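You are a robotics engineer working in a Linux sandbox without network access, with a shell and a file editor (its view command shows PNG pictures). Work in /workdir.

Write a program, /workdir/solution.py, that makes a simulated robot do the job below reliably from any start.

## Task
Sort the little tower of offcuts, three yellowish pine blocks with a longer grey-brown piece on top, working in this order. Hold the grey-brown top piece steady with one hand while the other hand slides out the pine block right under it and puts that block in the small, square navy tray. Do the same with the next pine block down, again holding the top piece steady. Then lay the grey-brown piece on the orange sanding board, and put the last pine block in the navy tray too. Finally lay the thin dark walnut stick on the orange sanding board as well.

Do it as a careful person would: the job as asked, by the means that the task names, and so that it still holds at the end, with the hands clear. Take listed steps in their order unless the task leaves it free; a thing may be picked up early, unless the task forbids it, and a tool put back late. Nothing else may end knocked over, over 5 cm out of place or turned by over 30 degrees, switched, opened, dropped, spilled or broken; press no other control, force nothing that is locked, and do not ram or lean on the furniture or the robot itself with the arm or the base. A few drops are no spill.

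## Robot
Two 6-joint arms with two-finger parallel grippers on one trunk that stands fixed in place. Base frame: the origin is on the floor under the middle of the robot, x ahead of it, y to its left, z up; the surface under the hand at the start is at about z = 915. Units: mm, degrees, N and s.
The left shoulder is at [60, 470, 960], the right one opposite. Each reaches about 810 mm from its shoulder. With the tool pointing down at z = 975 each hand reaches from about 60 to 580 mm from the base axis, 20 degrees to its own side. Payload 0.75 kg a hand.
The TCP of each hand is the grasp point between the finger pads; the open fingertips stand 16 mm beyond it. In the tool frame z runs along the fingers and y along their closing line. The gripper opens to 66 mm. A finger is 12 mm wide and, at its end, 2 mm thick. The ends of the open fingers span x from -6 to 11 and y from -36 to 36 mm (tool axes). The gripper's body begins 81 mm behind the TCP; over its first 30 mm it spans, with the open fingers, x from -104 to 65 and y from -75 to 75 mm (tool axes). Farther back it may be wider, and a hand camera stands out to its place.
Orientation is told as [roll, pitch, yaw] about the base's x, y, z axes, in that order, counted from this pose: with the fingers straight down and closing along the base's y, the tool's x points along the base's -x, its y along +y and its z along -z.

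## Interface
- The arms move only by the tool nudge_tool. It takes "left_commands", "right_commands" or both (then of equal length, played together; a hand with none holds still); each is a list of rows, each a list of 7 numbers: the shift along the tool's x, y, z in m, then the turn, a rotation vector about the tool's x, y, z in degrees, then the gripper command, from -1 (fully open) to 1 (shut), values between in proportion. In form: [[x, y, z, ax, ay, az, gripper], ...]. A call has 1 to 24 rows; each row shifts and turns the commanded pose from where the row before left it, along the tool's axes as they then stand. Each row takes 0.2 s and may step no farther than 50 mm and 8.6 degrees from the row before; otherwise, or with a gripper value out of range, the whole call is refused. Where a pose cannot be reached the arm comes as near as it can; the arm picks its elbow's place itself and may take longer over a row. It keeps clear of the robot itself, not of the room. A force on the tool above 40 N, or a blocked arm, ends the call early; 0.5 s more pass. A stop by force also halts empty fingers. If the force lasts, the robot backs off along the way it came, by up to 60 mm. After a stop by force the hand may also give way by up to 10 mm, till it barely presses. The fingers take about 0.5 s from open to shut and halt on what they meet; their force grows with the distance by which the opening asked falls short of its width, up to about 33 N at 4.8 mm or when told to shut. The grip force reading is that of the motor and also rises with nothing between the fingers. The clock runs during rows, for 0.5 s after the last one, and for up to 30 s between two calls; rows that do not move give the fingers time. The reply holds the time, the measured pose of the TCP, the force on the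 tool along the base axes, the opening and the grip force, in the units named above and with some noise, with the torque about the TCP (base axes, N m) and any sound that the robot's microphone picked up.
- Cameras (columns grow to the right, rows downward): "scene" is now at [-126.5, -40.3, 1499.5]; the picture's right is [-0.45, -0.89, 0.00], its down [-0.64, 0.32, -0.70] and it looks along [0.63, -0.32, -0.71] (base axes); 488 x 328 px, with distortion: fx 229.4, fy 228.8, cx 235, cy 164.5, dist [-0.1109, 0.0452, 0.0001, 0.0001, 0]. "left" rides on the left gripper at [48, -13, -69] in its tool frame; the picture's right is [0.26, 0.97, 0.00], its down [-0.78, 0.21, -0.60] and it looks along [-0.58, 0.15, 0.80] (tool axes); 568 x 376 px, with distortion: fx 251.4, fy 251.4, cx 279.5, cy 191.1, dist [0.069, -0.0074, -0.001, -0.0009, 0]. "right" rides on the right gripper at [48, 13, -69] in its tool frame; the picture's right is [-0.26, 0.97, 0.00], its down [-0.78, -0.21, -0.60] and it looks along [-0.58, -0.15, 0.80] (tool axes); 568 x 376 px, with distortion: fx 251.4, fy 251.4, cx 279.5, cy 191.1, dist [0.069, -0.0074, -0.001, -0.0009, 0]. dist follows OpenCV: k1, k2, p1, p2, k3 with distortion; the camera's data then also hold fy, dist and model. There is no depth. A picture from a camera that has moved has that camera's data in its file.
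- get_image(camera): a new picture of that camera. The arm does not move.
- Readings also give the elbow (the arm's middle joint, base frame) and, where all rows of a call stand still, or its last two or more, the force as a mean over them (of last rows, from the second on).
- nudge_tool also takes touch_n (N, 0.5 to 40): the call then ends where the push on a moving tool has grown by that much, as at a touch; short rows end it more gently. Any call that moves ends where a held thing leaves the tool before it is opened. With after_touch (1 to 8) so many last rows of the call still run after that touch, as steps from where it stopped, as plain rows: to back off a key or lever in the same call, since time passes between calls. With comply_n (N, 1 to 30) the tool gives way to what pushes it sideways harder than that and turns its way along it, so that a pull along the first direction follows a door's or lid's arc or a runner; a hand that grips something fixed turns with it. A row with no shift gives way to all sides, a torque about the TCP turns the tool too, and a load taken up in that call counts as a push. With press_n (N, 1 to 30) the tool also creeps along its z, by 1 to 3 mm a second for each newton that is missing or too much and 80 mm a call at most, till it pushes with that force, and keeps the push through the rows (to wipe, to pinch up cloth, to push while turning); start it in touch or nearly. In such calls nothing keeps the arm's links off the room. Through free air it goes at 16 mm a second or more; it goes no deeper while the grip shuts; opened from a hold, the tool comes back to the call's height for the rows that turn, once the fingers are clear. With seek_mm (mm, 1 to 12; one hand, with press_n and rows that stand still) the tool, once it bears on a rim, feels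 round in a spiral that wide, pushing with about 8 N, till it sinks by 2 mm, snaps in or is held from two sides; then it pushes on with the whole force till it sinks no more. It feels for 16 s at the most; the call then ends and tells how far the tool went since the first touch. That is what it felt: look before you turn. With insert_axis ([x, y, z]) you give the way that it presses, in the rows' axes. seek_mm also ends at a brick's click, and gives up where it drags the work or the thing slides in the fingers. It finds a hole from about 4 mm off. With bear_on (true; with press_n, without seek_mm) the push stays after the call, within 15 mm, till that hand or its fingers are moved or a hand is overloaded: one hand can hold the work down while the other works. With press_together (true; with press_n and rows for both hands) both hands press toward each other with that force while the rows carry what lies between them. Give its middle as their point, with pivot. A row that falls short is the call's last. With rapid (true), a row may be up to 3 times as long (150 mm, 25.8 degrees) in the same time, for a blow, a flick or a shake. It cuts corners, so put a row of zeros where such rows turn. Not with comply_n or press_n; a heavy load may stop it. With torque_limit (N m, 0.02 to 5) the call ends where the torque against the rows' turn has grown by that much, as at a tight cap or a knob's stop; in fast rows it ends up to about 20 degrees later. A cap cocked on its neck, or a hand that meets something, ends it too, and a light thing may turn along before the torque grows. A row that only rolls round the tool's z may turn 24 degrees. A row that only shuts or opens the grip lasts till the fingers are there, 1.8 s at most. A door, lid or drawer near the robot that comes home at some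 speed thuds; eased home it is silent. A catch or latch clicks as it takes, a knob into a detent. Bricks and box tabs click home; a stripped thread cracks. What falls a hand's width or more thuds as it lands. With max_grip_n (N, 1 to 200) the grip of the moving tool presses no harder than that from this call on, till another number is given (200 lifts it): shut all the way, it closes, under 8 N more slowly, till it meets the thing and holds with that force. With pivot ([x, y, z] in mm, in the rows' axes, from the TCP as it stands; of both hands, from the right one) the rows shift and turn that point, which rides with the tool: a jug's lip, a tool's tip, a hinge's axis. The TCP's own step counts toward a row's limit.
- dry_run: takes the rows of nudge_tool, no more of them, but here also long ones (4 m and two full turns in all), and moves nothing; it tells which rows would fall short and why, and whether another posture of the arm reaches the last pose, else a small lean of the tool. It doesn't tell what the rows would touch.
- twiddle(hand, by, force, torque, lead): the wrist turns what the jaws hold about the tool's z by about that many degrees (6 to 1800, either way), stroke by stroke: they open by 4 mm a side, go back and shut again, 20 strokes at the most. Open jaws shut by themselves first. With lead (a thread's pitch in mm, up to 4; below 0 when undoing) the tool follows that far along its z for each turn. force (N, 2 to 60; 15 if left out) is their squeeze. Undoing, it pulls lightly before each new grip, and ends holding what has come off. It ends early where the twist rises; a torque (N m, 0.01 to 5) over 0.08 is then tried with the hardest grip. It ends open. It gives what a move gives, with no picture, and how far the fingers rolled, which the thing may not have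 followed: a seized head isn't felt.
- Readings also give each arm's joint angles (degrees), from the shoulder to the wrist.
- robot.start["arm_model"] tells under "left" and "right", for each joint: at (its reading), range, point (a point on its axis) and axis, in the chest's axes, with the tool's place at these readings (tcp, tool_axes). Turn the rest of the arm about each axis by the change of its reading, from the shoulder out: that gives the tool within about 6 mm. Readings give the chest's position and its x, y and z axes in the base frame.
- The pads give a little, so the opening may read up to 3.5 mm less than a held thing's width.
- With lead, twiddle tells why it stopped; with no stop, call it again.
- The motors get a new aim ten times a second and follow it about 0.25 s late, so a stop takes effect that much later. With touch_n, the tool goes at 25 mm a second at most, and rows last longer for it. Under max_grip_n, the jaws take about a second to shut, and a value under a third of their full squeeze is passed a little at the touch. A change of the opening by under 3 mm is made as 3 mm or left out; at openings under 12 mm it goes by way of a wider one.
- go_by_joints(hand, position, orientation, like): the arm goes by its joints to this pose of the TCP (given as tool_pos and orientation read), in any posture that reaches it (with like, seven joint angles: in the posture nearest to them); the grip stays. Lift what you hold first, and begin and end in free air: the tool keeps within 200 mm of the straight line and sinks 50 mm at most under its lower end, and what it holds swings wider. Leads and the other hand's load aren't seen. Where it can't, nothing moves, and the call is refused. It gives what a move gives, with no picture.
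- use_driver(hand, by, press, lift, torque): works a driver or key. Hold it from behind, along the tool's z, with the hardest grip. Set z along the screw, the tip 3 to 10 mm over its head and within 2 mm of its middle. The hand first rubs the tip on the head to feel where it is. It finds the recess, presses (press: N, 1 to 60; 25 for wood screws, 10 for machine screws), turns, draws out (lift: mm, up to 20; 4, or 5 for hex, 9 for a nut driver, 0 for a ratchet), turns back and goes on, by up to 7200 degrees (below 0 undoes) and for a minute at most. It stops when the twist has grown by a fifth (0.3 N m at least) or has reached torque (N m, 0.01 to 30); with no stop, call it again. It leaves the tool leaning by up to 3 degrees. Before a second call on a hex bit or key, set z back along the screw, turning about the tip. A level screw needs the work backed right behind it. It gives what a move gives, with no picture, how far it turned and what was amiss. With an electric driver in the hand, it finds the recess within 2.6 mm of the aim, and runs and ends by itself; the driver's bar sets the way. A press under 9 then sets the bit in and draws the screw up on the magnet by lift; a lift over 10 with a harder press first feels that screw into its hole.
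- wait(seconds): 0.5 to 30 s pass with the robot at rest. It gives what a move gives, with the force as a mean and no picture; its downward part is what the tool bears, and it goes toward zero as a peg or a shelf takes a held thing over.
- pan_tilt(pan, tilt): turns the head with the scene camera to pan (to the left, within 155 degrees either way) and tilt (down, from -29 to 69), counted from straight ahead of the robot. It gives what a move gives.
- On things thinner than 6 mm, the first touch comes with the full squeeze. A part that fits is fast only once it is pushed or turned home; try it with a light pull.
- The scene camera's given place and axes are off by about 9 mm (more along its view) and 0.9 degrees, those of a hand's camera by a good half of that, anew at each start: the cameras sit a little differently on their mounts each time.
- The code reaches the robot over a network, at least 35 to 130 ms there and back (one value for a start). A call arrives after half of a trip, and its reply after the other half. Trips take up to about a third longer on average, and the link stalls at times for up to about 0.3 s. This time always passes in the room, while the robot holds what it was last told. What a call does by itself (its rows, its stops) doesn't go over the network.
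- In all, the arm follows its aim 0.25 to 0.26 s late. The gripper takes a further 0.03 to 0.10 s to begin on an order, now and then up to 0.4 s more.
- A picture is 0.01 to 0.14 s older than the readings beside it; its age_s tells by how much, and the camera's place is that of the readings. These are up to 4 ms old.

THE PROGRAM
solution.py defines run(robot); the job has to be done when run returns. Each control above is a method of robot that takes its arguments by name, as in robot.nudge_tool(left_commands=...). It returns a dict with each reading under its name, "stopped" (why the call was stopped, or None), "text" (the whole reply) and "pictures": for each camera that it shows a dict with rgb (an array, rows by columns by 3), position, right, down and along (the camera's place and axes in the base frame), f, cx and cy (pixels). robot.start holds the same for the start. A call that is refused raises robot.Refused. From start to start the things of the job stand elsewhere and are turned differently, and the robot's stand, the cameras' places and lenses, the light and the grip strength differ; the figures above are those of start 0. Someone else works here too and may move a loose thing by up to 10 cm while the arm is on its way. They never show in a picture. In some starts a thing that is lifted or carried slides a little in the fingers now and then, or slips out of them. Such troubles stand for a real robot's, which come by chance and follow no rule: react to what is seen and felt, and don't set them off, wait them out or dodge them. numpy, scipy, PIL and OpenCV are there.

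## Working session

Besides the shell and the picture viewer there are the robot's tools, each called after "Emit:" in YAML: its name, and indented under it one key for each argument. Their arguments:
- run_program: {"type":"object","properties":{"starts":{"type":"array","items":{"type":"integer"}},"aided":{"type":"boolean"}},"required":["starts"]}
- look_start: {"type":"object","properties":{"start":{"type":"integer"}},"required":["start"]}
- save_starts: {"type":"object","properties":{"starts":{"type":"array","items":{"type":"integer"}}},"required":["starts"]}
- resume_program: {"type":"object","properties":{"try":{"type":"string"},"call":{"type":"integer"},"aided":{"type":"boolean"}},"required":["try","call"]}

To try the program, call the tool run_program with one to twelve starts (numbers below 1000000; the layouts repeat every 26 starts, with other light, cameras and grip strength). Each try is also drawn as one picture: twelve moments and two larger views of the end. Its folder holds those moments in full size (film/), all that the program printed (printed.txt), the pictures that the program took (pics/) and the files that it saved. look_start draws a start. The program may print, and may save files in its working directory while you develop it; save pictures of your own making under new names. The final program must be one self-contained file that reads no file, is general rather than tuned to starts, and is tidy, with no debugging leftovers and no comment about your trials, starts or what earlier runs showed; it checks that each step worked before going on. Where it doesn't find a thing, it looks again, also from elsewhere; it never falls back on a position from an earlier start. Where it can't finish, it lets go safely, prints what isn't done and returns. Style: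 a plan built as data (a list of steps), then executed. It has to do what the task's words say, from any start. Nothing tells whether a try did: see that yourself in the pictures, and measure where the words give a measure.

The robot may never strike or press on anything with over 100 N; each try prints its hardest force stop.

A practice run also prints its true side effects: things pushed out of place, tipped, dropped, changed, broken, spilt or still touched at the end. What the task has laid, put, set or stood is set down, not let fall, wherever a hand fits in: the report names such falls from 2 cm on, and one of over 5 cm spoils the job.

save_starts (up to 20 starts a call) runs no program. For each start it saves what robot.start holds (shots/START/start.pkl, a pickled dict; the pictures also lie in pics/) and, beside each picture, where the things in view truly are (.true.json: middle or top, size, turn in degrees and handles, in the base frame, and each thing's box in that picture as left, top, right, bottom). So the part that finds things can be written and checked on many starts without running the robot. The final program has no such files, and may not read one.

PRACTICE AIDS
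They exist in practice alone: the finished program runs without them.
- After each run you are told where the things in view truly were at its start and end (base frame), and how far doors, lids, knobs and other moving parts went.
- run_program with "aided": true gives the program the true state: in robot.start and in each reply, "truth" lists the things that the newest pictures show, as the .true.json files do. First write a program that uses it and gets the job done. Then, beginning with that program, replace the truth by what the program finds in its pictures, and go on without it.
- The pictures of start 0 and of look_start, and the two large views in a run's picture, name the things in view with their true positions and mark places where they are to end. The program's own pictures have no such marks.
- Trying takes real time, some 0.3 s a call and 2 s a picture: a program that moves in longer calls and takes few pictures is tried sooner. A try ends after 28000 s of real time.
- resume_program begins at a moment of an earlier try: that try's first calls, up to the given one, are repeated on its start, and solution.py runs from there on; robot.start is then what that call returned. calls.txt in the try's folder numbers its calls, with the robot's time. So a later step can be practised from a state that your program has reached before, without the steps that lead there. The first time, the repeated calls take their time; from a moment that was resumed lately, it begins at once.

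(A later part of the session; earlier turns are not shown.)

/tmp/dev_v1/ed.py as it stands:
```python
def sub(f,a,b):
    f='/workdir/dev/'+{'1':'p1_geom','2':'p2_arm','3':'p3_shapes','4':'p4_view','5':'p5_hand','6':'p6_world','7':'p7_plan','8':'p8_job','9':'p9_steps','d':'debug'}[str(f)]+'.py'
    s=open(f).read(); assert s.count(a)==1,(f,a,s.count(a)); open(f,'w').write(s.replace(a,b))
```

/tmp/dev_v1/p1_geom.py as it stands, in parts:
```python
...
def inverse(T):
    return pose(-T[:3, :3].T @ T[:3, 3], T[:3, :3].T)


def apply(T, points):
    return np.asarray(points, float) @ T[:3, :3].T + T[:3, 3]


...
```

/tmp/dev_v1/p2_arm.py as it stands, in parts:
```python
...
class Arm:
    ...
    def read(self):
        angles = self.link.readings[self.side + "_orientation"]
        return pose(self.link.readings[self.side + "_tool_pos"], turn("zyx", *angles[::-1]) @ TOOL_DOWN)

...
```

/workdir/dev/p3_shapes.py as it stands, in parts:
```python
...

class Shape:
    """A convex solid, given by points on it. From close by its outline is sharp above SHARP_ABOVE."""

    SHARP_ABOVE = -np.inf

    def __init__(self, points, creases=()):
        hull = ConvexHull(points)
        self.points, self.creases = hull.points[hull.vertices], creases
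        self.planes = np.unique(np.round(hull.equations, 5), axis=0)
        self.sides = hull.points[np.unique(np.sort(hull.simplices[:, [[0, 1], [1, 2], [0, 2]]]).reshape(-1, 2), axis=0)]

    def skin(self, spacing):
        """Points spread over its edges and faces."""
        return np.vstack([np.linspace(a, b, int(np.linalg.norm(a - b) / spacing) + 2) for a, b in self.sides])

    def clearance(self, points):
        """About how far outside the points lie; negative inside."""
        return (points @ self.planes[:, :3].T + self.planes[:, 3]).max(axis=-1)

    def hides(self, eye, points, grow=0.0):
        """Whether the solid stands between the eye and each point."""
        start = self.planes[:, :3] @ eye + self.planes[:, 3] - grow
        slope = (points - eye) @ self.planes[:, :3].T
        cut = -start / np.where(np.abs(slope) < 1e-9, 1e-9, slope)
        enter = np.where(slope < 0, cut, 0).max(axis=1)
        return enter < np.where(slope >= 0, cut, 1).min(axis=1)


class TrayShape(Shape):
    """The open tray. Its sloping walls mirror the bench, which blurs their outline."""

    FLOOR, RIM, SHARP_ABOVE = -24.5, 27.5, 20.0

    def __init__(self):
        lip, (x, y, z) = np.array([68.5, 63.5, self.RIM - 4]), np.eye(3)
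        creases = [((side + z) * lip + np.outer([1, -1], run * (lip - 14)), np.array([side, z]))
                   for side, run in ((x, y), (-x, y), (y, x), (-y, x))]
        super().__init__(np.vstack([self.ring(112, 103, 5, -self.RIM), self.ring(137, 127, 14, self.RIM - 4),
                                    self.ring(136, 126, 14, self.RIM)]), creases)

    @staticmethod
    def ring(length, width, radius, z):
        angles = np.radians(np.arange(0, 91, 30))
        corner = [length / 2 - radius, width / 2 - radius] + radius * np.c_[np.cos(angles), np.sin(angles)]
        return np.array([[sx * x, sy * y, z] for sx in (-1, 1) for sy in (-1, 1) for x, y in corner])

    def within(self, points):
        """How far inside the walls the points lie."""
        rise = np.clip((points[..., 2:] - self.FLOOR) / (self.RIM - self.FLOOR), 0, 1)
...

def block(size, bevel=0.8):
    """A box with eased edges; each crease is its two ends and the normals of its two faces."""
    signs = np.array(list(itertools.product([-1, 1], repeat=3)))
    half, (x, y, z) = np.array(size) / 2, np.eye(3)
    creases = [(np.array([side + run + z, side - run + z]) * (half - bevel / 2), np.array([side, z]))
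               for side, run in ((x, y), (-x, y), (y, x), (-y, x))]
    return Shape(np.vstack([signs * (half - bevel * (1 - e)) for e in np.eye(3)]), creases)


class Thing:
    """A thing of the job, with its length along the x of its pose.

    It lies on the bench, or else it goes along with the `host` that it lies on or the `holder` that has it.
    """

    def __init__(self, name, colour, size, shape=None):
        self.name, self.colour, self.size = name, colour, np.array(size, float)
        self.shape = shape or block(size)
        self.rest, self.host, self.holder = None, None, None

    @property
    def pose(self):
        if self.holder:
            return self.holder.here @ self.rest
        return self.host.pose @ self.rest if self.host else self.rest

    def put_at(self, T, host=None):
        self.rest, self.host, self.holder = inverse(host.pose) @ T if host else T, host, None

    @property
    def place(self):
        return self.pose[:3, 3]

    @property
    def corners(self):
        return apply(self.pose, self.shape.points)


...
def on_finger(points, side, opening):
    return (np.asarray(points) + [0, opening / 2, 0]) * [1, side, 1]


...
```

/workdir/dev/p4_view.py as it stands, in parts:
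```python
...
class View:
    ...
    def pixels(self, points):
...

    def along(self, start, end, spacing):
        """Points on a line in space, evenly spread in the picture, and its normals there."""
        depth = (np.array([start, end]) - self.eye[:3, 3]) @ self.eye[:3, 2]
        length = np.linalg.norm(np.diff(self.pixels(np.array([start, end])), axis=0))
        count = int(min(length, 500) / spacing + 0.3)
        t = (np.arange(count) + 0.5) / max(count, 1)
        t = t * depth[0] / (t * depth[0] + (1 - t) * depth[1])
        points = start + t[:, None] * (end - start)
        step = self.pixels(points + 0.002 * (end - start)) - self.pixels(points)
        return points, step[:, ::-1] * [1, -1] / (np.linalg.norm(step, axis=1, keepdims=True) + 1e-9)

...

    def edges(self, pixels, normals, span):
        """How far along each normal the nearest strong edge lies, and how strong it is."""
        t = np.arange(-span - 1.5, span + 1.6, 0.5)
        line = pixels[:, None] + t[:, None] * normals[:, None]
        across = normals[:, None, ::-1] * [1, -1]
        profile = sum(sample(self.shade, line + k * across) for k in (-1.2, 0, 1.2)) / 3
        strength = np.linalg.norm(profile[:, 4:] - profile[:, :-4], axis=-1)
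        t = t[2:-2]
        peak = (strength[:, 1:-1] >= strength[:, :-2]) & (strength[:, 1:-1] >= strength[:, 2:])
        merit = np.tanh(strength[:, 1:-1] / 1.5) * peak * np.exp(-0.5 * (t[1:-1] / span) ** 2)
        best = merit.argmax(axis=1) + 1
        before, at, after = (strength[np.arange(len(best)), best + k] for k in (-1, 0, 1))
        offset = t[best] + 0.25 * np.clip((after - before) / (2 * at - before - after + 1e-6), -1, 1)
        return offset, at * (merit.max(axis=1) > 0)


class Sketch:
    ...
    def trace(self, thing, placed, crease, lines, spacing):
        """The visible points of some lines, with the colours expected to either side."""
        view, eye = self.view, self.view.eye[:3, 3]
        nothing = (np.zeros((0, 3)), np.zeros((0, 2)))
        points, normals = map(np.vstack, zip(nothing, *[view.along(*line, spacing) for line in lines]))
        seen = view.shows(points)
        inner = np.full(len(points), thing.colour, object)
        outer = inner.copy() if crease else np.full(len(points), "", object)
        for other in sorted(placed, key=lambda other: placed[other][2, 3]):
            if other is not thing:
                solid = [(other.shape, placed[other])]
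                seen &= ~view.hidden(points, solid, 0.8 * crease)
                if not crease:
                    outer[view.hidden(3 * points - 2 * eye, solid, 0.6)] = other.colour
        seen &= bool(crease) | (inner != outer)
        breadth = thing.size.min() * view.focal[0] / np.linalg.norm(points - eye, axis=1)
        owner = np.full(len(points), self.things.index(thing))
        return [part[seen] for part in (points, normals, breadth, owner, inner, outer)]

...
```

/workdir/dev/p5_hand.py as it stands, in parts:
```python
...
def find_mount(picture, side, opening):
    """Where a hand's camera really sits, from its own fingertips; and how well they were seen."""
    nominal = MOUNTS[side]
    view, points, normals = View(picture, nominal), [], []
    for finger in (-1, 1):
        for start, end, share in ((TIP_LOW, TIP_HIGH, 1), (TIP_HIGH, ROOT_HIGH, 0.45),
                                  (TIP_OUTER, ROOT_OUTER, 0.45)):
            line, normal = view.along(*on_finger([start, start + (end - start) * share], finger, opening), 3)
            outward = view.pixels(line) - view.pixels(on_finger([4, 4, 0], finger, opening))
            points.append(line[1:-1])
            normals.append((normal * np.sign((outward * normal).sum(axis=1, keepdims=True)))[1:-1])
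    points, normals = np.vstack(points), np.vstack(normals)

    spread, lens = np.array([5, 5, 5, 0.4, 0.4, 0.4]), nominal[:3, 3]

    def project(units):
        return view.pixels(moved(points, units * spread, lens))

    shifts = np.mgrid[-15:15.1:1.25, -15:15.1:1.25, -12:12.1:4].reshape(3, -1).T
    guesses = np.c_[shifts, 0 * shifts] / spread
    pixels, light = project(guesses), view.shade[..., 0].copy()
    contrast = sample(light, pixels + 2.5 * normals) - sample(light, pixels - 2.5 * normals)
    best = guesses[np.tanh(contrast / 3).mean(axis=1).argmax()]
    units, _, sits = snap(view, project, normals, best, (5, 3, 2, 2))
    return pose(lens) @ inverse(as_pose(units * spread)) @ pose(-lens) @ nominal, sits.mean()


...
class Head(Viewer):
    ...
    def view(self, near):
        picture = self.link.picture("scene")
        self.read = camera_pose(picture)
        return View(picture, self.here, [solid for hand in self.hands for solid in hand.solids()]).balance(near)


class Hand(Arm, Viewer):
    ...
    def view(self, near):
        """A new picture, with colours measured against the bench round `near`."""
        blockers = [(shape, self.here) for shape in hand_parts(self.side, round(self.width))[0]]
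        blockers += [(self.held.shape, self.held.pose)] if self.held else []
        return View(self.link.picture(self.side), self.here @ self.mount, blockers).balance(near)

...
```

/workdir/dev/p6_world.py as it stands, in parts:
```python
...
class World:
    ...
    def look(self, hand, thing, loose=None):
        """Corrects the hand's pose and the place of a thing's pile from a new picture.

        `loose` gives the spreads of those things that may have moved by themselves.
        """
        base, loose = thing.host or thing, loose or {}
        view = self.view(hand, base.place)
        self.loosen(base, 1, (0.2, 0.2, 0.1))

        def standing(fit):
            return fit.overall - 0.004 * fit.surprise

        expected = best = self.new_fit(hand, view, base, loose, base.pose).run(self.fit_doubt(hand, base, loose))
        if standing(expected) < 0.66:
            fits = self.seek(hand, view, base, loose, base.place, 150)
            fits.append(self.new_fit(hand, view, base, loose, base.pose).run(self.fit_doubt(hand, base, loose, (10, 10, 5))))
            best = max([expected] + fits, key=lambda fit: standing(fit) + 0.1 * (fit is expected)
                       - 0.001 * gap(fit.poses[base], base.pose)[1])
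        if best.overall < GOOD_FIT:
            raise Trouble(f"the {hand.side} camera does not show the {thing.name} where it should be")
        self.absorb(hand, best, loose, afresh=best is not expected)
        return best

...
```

View /workdir/v/s.png

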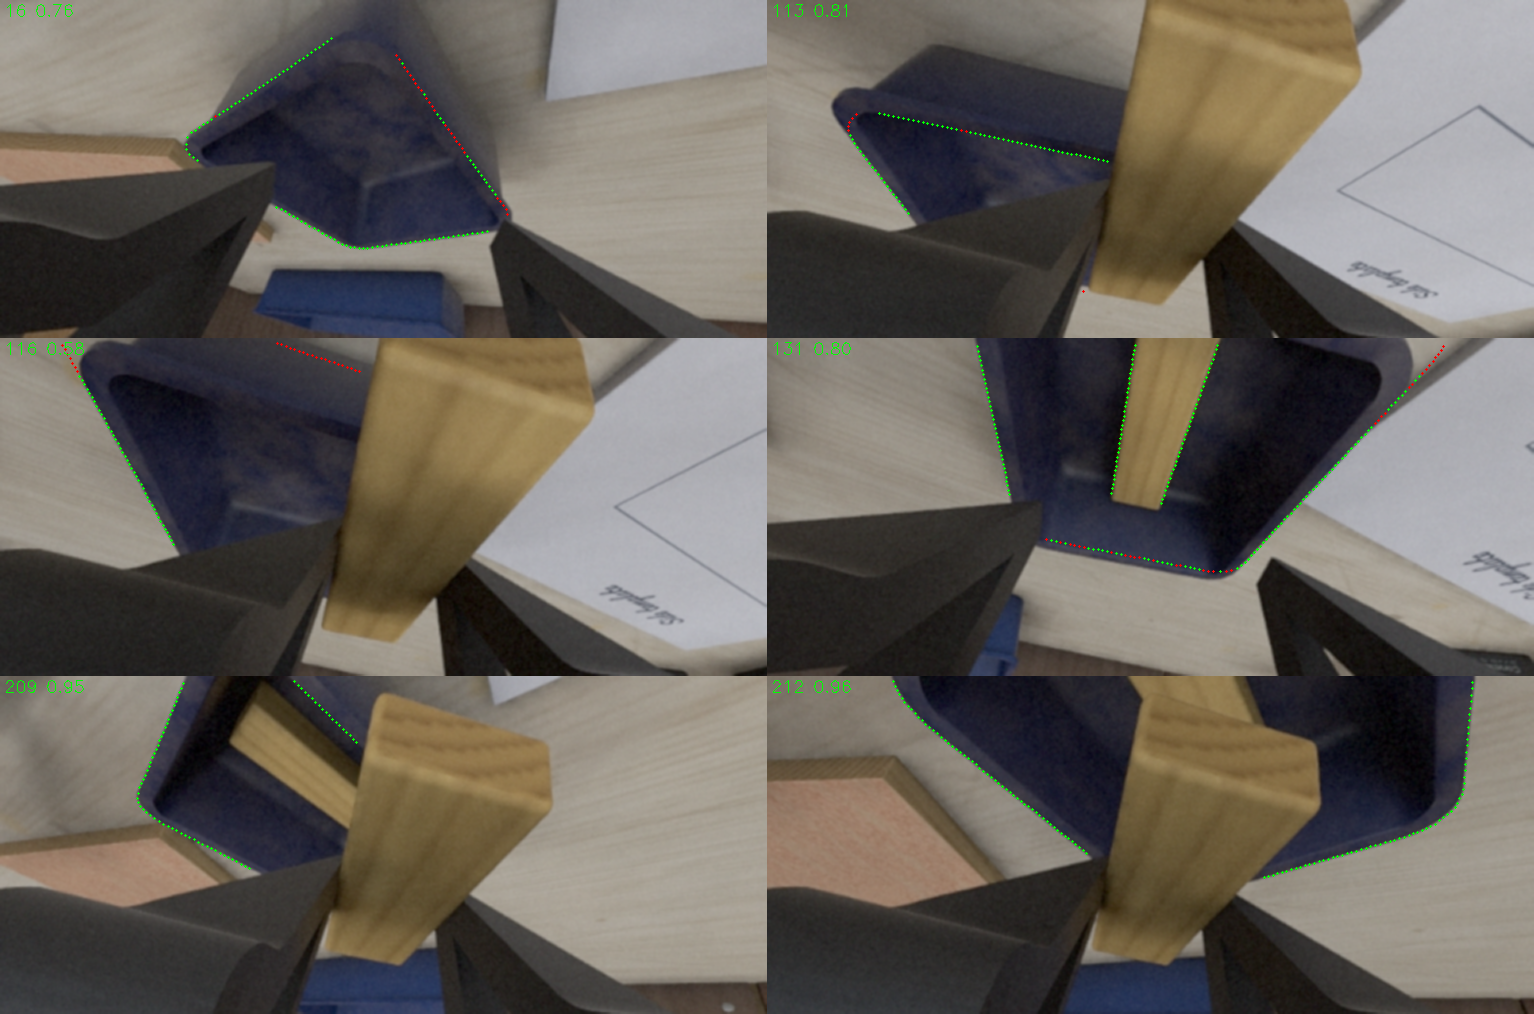

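```bash
cd /workdir; python - <<'EOF'
exec(open('/workdir/dev/ed.py').read())
s=open('dev/p3_shapes.py').read()
a=s.index("class Shape:");b=s.index("    def clearance(self, points):")
s=s[:a]+'''class Shape:
    """A convex solid, given by points on it. A crease is its two ends and the normals of its two faces."""

    def __init__(self, points, creases=()):
        hull = ConvexHull(points)
        self.points, self.creases = hull.points[hull.vertices], creases
        self.planes = np.unique(np.round(hull.equations, 5), axis=0)
        ends = hull.points[hull.simplices[:, [[1, 2], [2, 0], [0, 1]]]]
        winding = np.cross(ends[:, 0, 1] - ends[:, 0, 0], ends[:, 1, 1] - ends[:, 1, 0])
        clockwise = (winding * hull.equations[:, :3]).sum(axis=1) < 0
        self.edges = np.where(clockwise[:, None, None, None], ends, ends[:, :, ::-1]).reshape(-1, 2, 3)
        self.near_face, self.far_face = np.repeat(hull.equations, 3, axis=0), hull.equations[hull.neighbors.ravel()]

    def skin(self, spacing):
        """Points spread over its edges and faces."""
        return np.vstack([np.linspace(a, b, int(np.linalg.norm(a - b) / spacing) + 2)
                          for a, b in self.edges if tuple(a) < tuple(b)])

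    def outline(self, eye):
        """Which of its edges bound it, as seen from the eye."""
        return (self.near_face @ [*eye, 1] > 0) & (self.far_face @ [*eye, 1] <= 0)

'''+s[b:]
a=s.index("    FLOOR, RIM, SHARP");b=s.index("    @staticmethod")
s=s[:a]+'''    FLOOR, RIM = -24.5, 27.5

    def __init__(self):
        super().__init__(np.vstack([self.ring(112, 103, 5, -self.RIM), self.ring(137, 127, 14, self.RIM - 4),
                                    self.ring(136, 126, 14, self.RIM)]),
                         creases_round(np.array([63, 58, self.RIM]), 9))

    def outline(self, eye):
        sight = eye - self.edges[:, 0]
        squarely = (self.near_face[:, :3] * sight).sum(axis=1) > 0.4 * np.linalg.norm(sight, axis=1)
        on_rim = self.edges[..., 2] > 0
        return super().outline(eye) & (on_rim.all(axis=1) | (~on_rim.any(axis=1) & squarely))

'''+s[b:]
s=s.replace("Its sloping walls mirror the bench, which blurs their outline.","Seen at a glancing angle its walls mirror the bench, and show no outline.")
a=s.index("def block(size");b=s.index("class Thing:")
s=s[:a]+'''def creases_round(corner, inset=0):
    """The four creases round a level rectangle with this corner, each ending `inset` short."""
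    x, y, z = np.eye(3)
    return [((side + z) * corner + np.outer([1, -1], run * (corner - inset)), np.array([side, z]))
            for side, run in ((x, y), (-x, y), (y, x), (-y, x))]


def block(size, bevel=0.8):
    """A box with eased edges."""
    signs, half = np.array(list(itertools.product([-1, 1], repeat=3))), np.array(size) / 2
    return Shape(np.vstack([signs * (half - bevel * (1 - e)) for e in np.eye(3)]), creases_round(half - bevel / 2))


'''+s[b:]
open('dev/p3_shapes.py','w').write(s)
s=open('dev/p4_view.py').read()
a=s.index("    def along(self");b=s.index("    def edges(self, pixels")
s=s[:a]+'''    def along(self, lines, spacing):
        """Points on lines in space, evenly spread in the picture, and the lines' normals there."""
        depth = (lines - self.eye[:3, 3]) @ self.eye[:3, 2]
        lines, depth = lines[depth.max(axis=1) > 15], depth[depth.max(axis=1) > 15]
        cut = np.maximum(15 - depth, 0) / (np.ptp(depth, axis=1, keepdims=True) + 1e-9)
        lines, depth = lines + cut[..., None] * (lines[:, ::-1] - lines), np.maximum(depth, 15)
        flat = ((lines - self.eye[:3, 3]) @ self.eye[:3, :2]) / depth[..., None]
        counts = np.minimum(np.linalg.norm(flat[:, 1] - flat[:, 0], axis=1) * self.focal[0] / spacing + 0.3, 400).astype(int)
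        t = np.concatenate([[]] + [(np.arange(count) + 0.5) / count for count in counts if count])[:, None]
        lines, depth = np.repeat(lines, counts, axis=0), np.repeat(depth, counts, axis=0)
        way = lines[:, 1] - lines[:, 0]
        points = lines[:, 0] + way * t * depth[:, :1] / (t * depth[:, :1] + (1 - t) * depth[:, 1:])
        step = self.pixels(points + 0.002 * way) - self.pixels(points)
        return points, step[:, ::-1] * [1, -1] / (np.linalg.norm(step, axis=1, keepdims=True) + 1e-9)

    def lines(self, shape, T):
        """The lines of a solid's outline, and the creases round its top that face the camera."""
        eye = apply(inverse(T), self.eye[:3, 3])
        least = max(0.12, 4.5 * np.linalg.norm(eye) / (np.ptp(shape.points[:, 2]) * self.focal[0]))
        creases = [ends for ends, faces in shape.creases
                   if (faces @ (eye - ends[0])).min() > least * np.linalg.norm(eye - ends[0])]
        return apply(T, shape.edges[shape.outline(eye)]), apply(T, np.reshape(creases, (-1, 2, 3)))

'''+s[b:]
s=s.replace('''        nothing = (np.zeros((0, 3)), np.zeros((0, 2)))
        points, normals = map(np.vstack, zip(nothing, *[view.along(*line, spacing) for line in lines]))
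''','''        points, normals = view.along(lines, spacing)
''')
open('dev/p4_view.py','w').write(s)
sub(5,"view.along(*on_finger([start, start + (end - start) * share], finger, opening), 3)","view.along(on_finger([[start, start + (end - start) * share]], finger, opening), 3)")
sub(6,"if standing(expected) < 0.66:","if standing(expected) < 0.6:")
sub(6,"+ 0.1 * (fit is expected)","+ 0.15 * (fit is expected)")
EOF
python /tmp/e.py 011_start1 16 113 116 131 209 235 
```

```text
survey 3.9s [('bot', array([371.6,  60.1, 921. ]), -90), ('nav', array([521.4, 139.9, 942.5]), -167), ('san', array([ 560.8, -147.7,  924. ]), -104), ('wal', array([ 396.1, -268.9,  920. ]), -137)]
16 l nav   q0.70 s3 nav0.70/127 corr 3.9 0.6 err [ 0.8 -6.6] 0.4 0.2s
113 l nav H q0.87 s0 nav0.87/78 corr 1.0 0.3 err [ 1.9 -2.9] 0.3 0.2s
116 l nav H q0.66 s0 nav0.66/92 corr 0.3 0.0 err [ 1.9 -2.9] 0.3 0.2s
119 l nav H q1.00 s0 nav1.00/91 corr 0.4 0.2 err [ 1.9 -2.8] 0.3 0.2s
131 l nav   q0.90 s2 nav0.86/145 top1.00/77 corr 0.5 0.4 err [ 1.8 -2.6] 0.2 0.2s
209 l nav H q0.96 s1 nav0.96/70 corr 1.5 0.2 err [ 1.4 -2.2] 0.4 0.3s
212 l nav H q0.98 s2 nav0.98/116 corr 1.2 0.2 err [ 1.2 -2. ] 0.4 0.2s
224 l nav   q0.84 s0 nav0.80/161 mid0.94/64 corr 0.8 0.1 err [ 1.3 -2. ] 0.5 0.2s
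232 r san H q0.79 s3 san0.79/149 corr 1.7 0.5 err [ 0.9 -4.9] 0.1 0.4s
235 r san H q0.98 s0 san0.98/72 corr 0.2 0.2 err [ 0.9 -4.9] -0.0 0.4s
246 r san   q0.89 s2 san0.94/137 gre0.82/108 corr 0.5 0.0 err [ 1.  -4.7] -0.0 0.2s
268 l nav H q0.89 s0 nav0.89/66 corr 1.3 0.1 err [ 1.3 -2.1] 0.5 0.2s
[ 1.1  0.  -0.1 -3.4 -0.1  1.8  0.5 -0.2  0.6 -0.2 -1.7  0.1 -0.2  0.1  0.4  0.5 -0.2 -0.   0.   0.1]
[ 0.4 -0.1 -0.1 -2.  -0.1 -3.7  0.3 -0.1  0.6  0.1 -0.4 -0.1 -0.2 -0.1  0.4 -0.1  0.8  0.  -0.  -0. ]
[ 7.  -1.8  7.6 -0.5  0.3  0.2  0.1 -0.   0.  -0.   0.   0. ]
```

```bash
cd /workdir; ls; ls dev runs; wc -l dev/p*.py; cat build.sh; cat dev/p1_geom.py dev/p2_arm.py
```

```text
build.sh
dev
pics
runs
sh.py
shots
solution.py
start0
v
dev:
base0.py
debug.py
e1.py
e2.py
e3.py
e4.py
e5.py
e6.py
ed.py
kin.py
layouts.pkl
ld.py
p1_geom.py
p2_arm.py
p3_shapes.py
p4_view.py
p5_hand.py
p6_world.py
p7_plan.py
p8_job.py
replay.py
sheet.py

runs:
003_start22
004_start0
005_start1
006_start0
006_start13
006_start2
006_start7
007_start1
008_start7
008_start8
009_start7
009_start8
010_start0
011_start0
011_start1
  100 dev/p1_geom.py
  184 dev/p2_arm.py
  147 dev/p3_shapes.py
  336 dev/p4_view.py
  190 dev/p5_hand.py
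  200 dev/p6_world.py
  115 dev/p7_plan.py
  219 dev/p8_job.py
 1491 total
#!/bin/bash
cd /workdir; cat dev/p[0-9]*_*.py > solution.py
[ "$1" = final ] || cat dev/debug.py >> solution.py
python -c "import ast;ast.parse(open('/workdir/solution.py').read())" && wc -l solution.py
import copy
import functools
import itertools

import cv2
import numpy as np
from scipy.spatial import ConvexHull
from scipy.spatial.transform import Rotation

# ------------------------------------------------------------------ geometry
# Poses are 4 x 4 matrices in the base frame; lengths in mm, angles in degrees.

BENCH = 915.0


def turn(axes, *angles):
    """Turns about the named axes, each about its axis as the turns before have left it."""
    R = np.eye(3)
    for axis, angle in zip(axes, np.radians(angles)):
        i, j = {"x": (1, 2), "y": (2, 0), "z": (0, 1)}[axis]
        step, c, s = np.eye(3), np.cos(angle), np.sin(angle)
        step[i, i], step[i, j], step[j, i], step[j, j] = c, -s, s, c
        R = R @ step
    return R


def pose(position=(0, 0, 0), axes=None):
    T = np.eye(4)
    T[:3, 3] = position
    if axes is not None:
        T[:3, :3] = axes
    return T


def flat_pose(x, y, z, yaw):
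    return pose((x, y, z), turn("z", yaw))


def tool_axes(heading, dip):
    """Axes of a tool that points along `heading`, `dip` below level, closing level."""
    return turn("zy", heading, 90 + dip)


def inverse(T):
    return pose(-T[:3, :3].T @ T[:3, 3], T[:3, :3].T)


def apply(T, points):
    return np.asarray(points, float) @ T[:3, :3].T + T[:3, 3]


def shifted(T, by):
    return pose(T[:3, 3] + by, T[:3, :3])


def rotvec(R):
    return Rotation.from_matrix(R).as_rotvec(degrees=True)


def from_rotvec(v):
    return Rotation.from_rotvec(v, degrees=True).as_matrix()


def gap(A, B):
    """Distance and angle between two poses."""
    return (np.linalg.norm(A[:3, 3] - B[:3, 3]),
            np.linalg.norm(rotvec(A[:3, :3].T @ B[:3, :3])))


def between(A, B, t):
    R = A[:3, :3] @ from_rotvec(t * rotvec(A[:3, :3].T @ B[:3, :3]))
    return pose(A[:3, 3] + t * (B[:3, 3] - A[:3, 3]), R)


def yaw_of(T):
    return np.degrees(np.arctan2(T[1, 0], T[0, 0]))


def tilt_of(T):
    return np.degrees(np.arccos(np.clip(T[2, 2], -1, 1)))


def ahead(T):
    """The level direction in which a tool points."""
    way = np.array([T[1, 1], -T[0, 1], 0])
    return way / np.linalg.norm(way)


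def backed(T, back, up, leftward=0):
    x, y, _ = ahead(T)
    return shifted(T, [-back * x - leftward * y, -back * y + leftward * x, up])


def wrap(degrees, period=360.0):
    return (degrees + period / 2) % period - period / 2


class Trouble(Exception):
    """A step did not work out."""


# ---------------------------------------------------------------------- arms

UPPER_ARM, FOREARM, HAND = np.hypot(300, 60), 300.0, 200.0
ELBOW_SET = np.degrees(np.arctan2(60, 300))
JOINT_LOW = np.array([-170, -100, 28, -170, 8, -168.0])
JOINT_HIGH = np.array([170, 67, 172, 170, 123, 168.0])
JOINT_SCATTER = np.array([0.06, 0.12, 0.13, 0.18, 0.08, 0.15])
FULL_OPENING = 66.0
TOOL_DOWN = np.diag([-1, 1, -1.0])


class Link:
    """The robot, and the newest readings that it gave."""

    def __init__(self, robot):
        self.robot, self.readings = robot, robot.start

    def do(self, control, **arguments):
        """Runs a control that moves the robot; returns why it stopped early, or None."""
        try:
            self.readings = getattr(self.robot, control)(**arguments)
        except self.robot.Refused as refusal:
            return str(refusal)
        return self.readings["stopped"] or next((key for key in self.readings if "out of reach" in key), None)

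    def picture(self, camera):
        return self.robot.get_image(camera=camera)["pictures"][camera]


class Arm:
    """One arm, steered so that its read pose arrives where it is wanted.

    Each joint sticks until its aim is a dead band away, so every aim is given
    that much lead in the direction in which the joint has to go.
    """

    def __init__(self, link, side):
        self.link, self.side = link, side
        self.shoulder = np.array([60.0, 470.0 if side == "left" else -470.0, 960.0])
        self.aim = None
        self.grip = -1.0
        self.learned = np.zeros((2, 6))
        self.way = np.zeros(6)

    @property
    def read(self):
        angles = self.link.readings[self.side + "_orientation"]
        return pose(self.link.readings[self.side + "_tool_pos"], turn("zyx", *angles[::-1]) @ TOOL_DOWN)

    @property
    def width(self):
        return self.link.readings[self.side + "_width"]

    def forward(self, q):
        elbow = self.shoulder + turn("zy", q[0], q[1] + ELBOW_SET)[:, 2] * UPPER_ARM
        fore = turn("zy", q[0], q[1] + q[2])
        axes = fore @ turn("zyz", *q[3:])
        return pose(elbow + fore[:, 2] * FOREARM + axes[:, 2] * HAND, axes)

    def joints(self, T):
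        wrist = T[:3, 3] - T[:3, 2] * HAND - self.shoulder
        out = np.hypot(wrist[0], wrist[1])
        bend = np.arccos(np.clip((wrist @ wrist - UPPER_ARM ** 2 - FOREARM ** 2)
                                 / (2 * UPPER_ARM * FOREARM), -1, 1))
        lean = np.arctan2(out, wrist[2]) - np.arctan2(FOREARM * np.sin(bend), UPPER_ARM + FOREARM * np.cos(bend))
        swing, lean, bend = np.degrees([np.arctan2(wrist[1], wrist[0]), lean, bend])
        M = turn("zy", swing, lean + bend).T @ T[:3, :3]
        wrist_joints = np.degrees([np.arctan2(M[1, 2], M[0, 2]), np.arccos(np.clip(M[2, 2], -1, 1)),
                                   np.arctan2(M[2, 1], -M[2, 0])])
        return np.array([swing, lean - ELBOW_SET, bend + ELBOW_SET, *wrist_joints])

    def spare(self, T):
        """How far the nearest joint is from its limit at this pose."""
        q = self.joints(T)
        return min((q - JOINT_LOW).min(), (JOINT_HIGH - q).min())

    def leads(self, q):
        """How far the aim must lead each joint to move it backward and forward."""
        T = self.forward(q)
        out = np.linalg.norm((T[:3, 3] - T[:3, 2] * HAND / 2 - self.shoulder)[:2])
        weight = np.array([-T[1, 2], T[0, 2], 0]) @ turn("zyz", q[0], q[1] + q[2], q[3])
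        middle = np.array([0, 0.17 - out / 322, -0.35, -0.45 * weight[2], -0.35 * weight[1], 0])
        half = np.array([0.15, 0.24 + out / 570, 0.48, 0.25, 0.28, 0.25])
        return self.learned + [middle - half, middle + half]

    def anchor(self):
        """Sets a known aim, where the arm stands; rows only tell how the aim is to change."""
        q = self.joints(self.read)
        aim = self.forward(q + self.leads(q).mean(axis=0))
        angles = Rotation.from_matrix(aim[:3, :3] @ TOOL_DOWN).as_euler("xyz", degrees=True)
        why = self.link.do("go_by_joints", hand=self.side, position=aim[:3, 3].tolist(), orientation=angles.tolist())
        self.aim = self.read if why else aim

    def send(self, aims, rests=0):
        if self.aim is None:
            self.anchor()
        rows = []
        for aim in aims:
            distance, angle = gap(self.aim, aim)
            parts = int(max(distance / 48, angle / 8.3)) + 1
            for step in [between(self.aim, aim, (k + 1) / parts) for k in range(parts)]:
                change = inverse(self.aim) @ step
                rows.append([*(change[:3, 3] / 1000), *rotvec(change[:3, :3]), self.grip])
                self.aim = step
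        rows += [[0, 0, 0, 0, 0, 0, self.grip]] * rests
        for first in range(0, len(rows), 24):
            batch = [[float(value) for value in row] for row in rows[first:first + 24]]
            why = self.link.do("nudge_tool", **{self.side + "_commands": batch})
            if why:
                self.aim = None
                raise Trouble(f"the {self.side} arm was stopped: {why}")

    def follow(self, path, caution=0.0, rests=1, free=True):
        """Runs along a list of joint positions and, in free air, learns from where it ends."""
        start = self.joints(self.read)
        way, aims = np.zeros(6), []
        for before, q in zip([start] + path, path):
            way = np.clip(way + (q - before) / 0.04, -1, 1)
            back, forth = self.leads(q)
            share = way * np.where(way * self.way > 0.9, 1, 1 - caution)
            aims.append(self.forward(q + (forth + back) / 2 + share * (forth - back) / 2))
        self.send(aims, rests)
        end = self.joints(self.read)
        surprise = self.joints(self.aim) - end - self.leads(end)
        for j in np.flatnonzero((np.abs(way) > 0.9) & free):
            side = int(way[j] > 0)
            if abs(end[j] - start[j]) > 0.12:
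                change = np.clip(surprise[side, j], -0.6, 0.6)
                self.learned[side, j] += 0.55 * change
                self.learned[1 - side, j] += 0.15 * change
            elif surprise[side, j] * way[j] > 0:
                self.learned[side, j] += min(abs(surprise[side, j]), 0.3) * way[j]
        self.learned = np.clip(self.learned, -0.9, 0.9)
        self.way = way

    def line(self, goal, step=15.0, free=True):
        """Moves the tool straight to `goal`, about `step` mm a row."""
        distance, angle = gap(self.read, goal)
        count = int(max(distance, 4 * angle) / step) + 2
        self.follow([self.joints(between(self.read, goal, t)) for t in eased(count)], free=free)

    def trim(self, goal, slack):
        """One small correction, by those joints that are likeliest to improve things."""
        now = self.joints(self.read)
        here = self.forward(now)

        def miss(T):
            return np.r_[(T[:3, 3] - here[:3, 3]) / [1, 1, slack], 0.6 * rotvec(T[:3, :3] @ here[:3, :3].T)]

        J = np.column_stack([miss(self.forward(now + 0.1 * e)) * 10 for e in np.eye(6)])
        scatter = (np.linalg.norm(J, axis=0) * JOINT_SCATTER) ** 2
        options = []
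        for used in map(np.array, itertools.product([False, True], repeat=6)):
            if used.any():
                change = np.zeros(6)
                change[used] = np.linalg.lstsq(J[:, used], miss(goal), rcond=None)[0]
                options.append((np.sum((J @ change - miss(goal)) ** 2) + scatter[used].sum(), change))
        change = min(options, key=lambda option: option[0])[1]
        self.follow([now + change / 2, now + change], caution=0.25)

    def settle(self, goal, within, slack):
        """Moves straight to `goal`, corrects until the tool is there, and rests. Height has `slack` times the play."""
        for _ in range(6):
            distance, angle = np.linalg.norm((self.read - goal)[:3, 3] / [1, 1, slack]), gap(self.read, goal)[1]
            if distance < within and angle < 1.2 * within:
                break
            if distance > 5 or angle > 2.5:
                self.line(goal, 8)
            else:
                self.trim(goal, slack)
        self.relax()

    def relax(self):
        """Takes the lead off the joints, so that the arm neither pushes nor creeps on."""
        self.follow([self.joints(self.read)], rests=0)

    def fingers(self, opening):
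        self.grip = float(np.clip(1 - 2 * opening / FULL_OPENING, -1, 1))
        self.send([], rests=3)


def eased(count):
    return (1 - np.cos(np.pi * np.arange(1, count + 1) / count)) / 2
```

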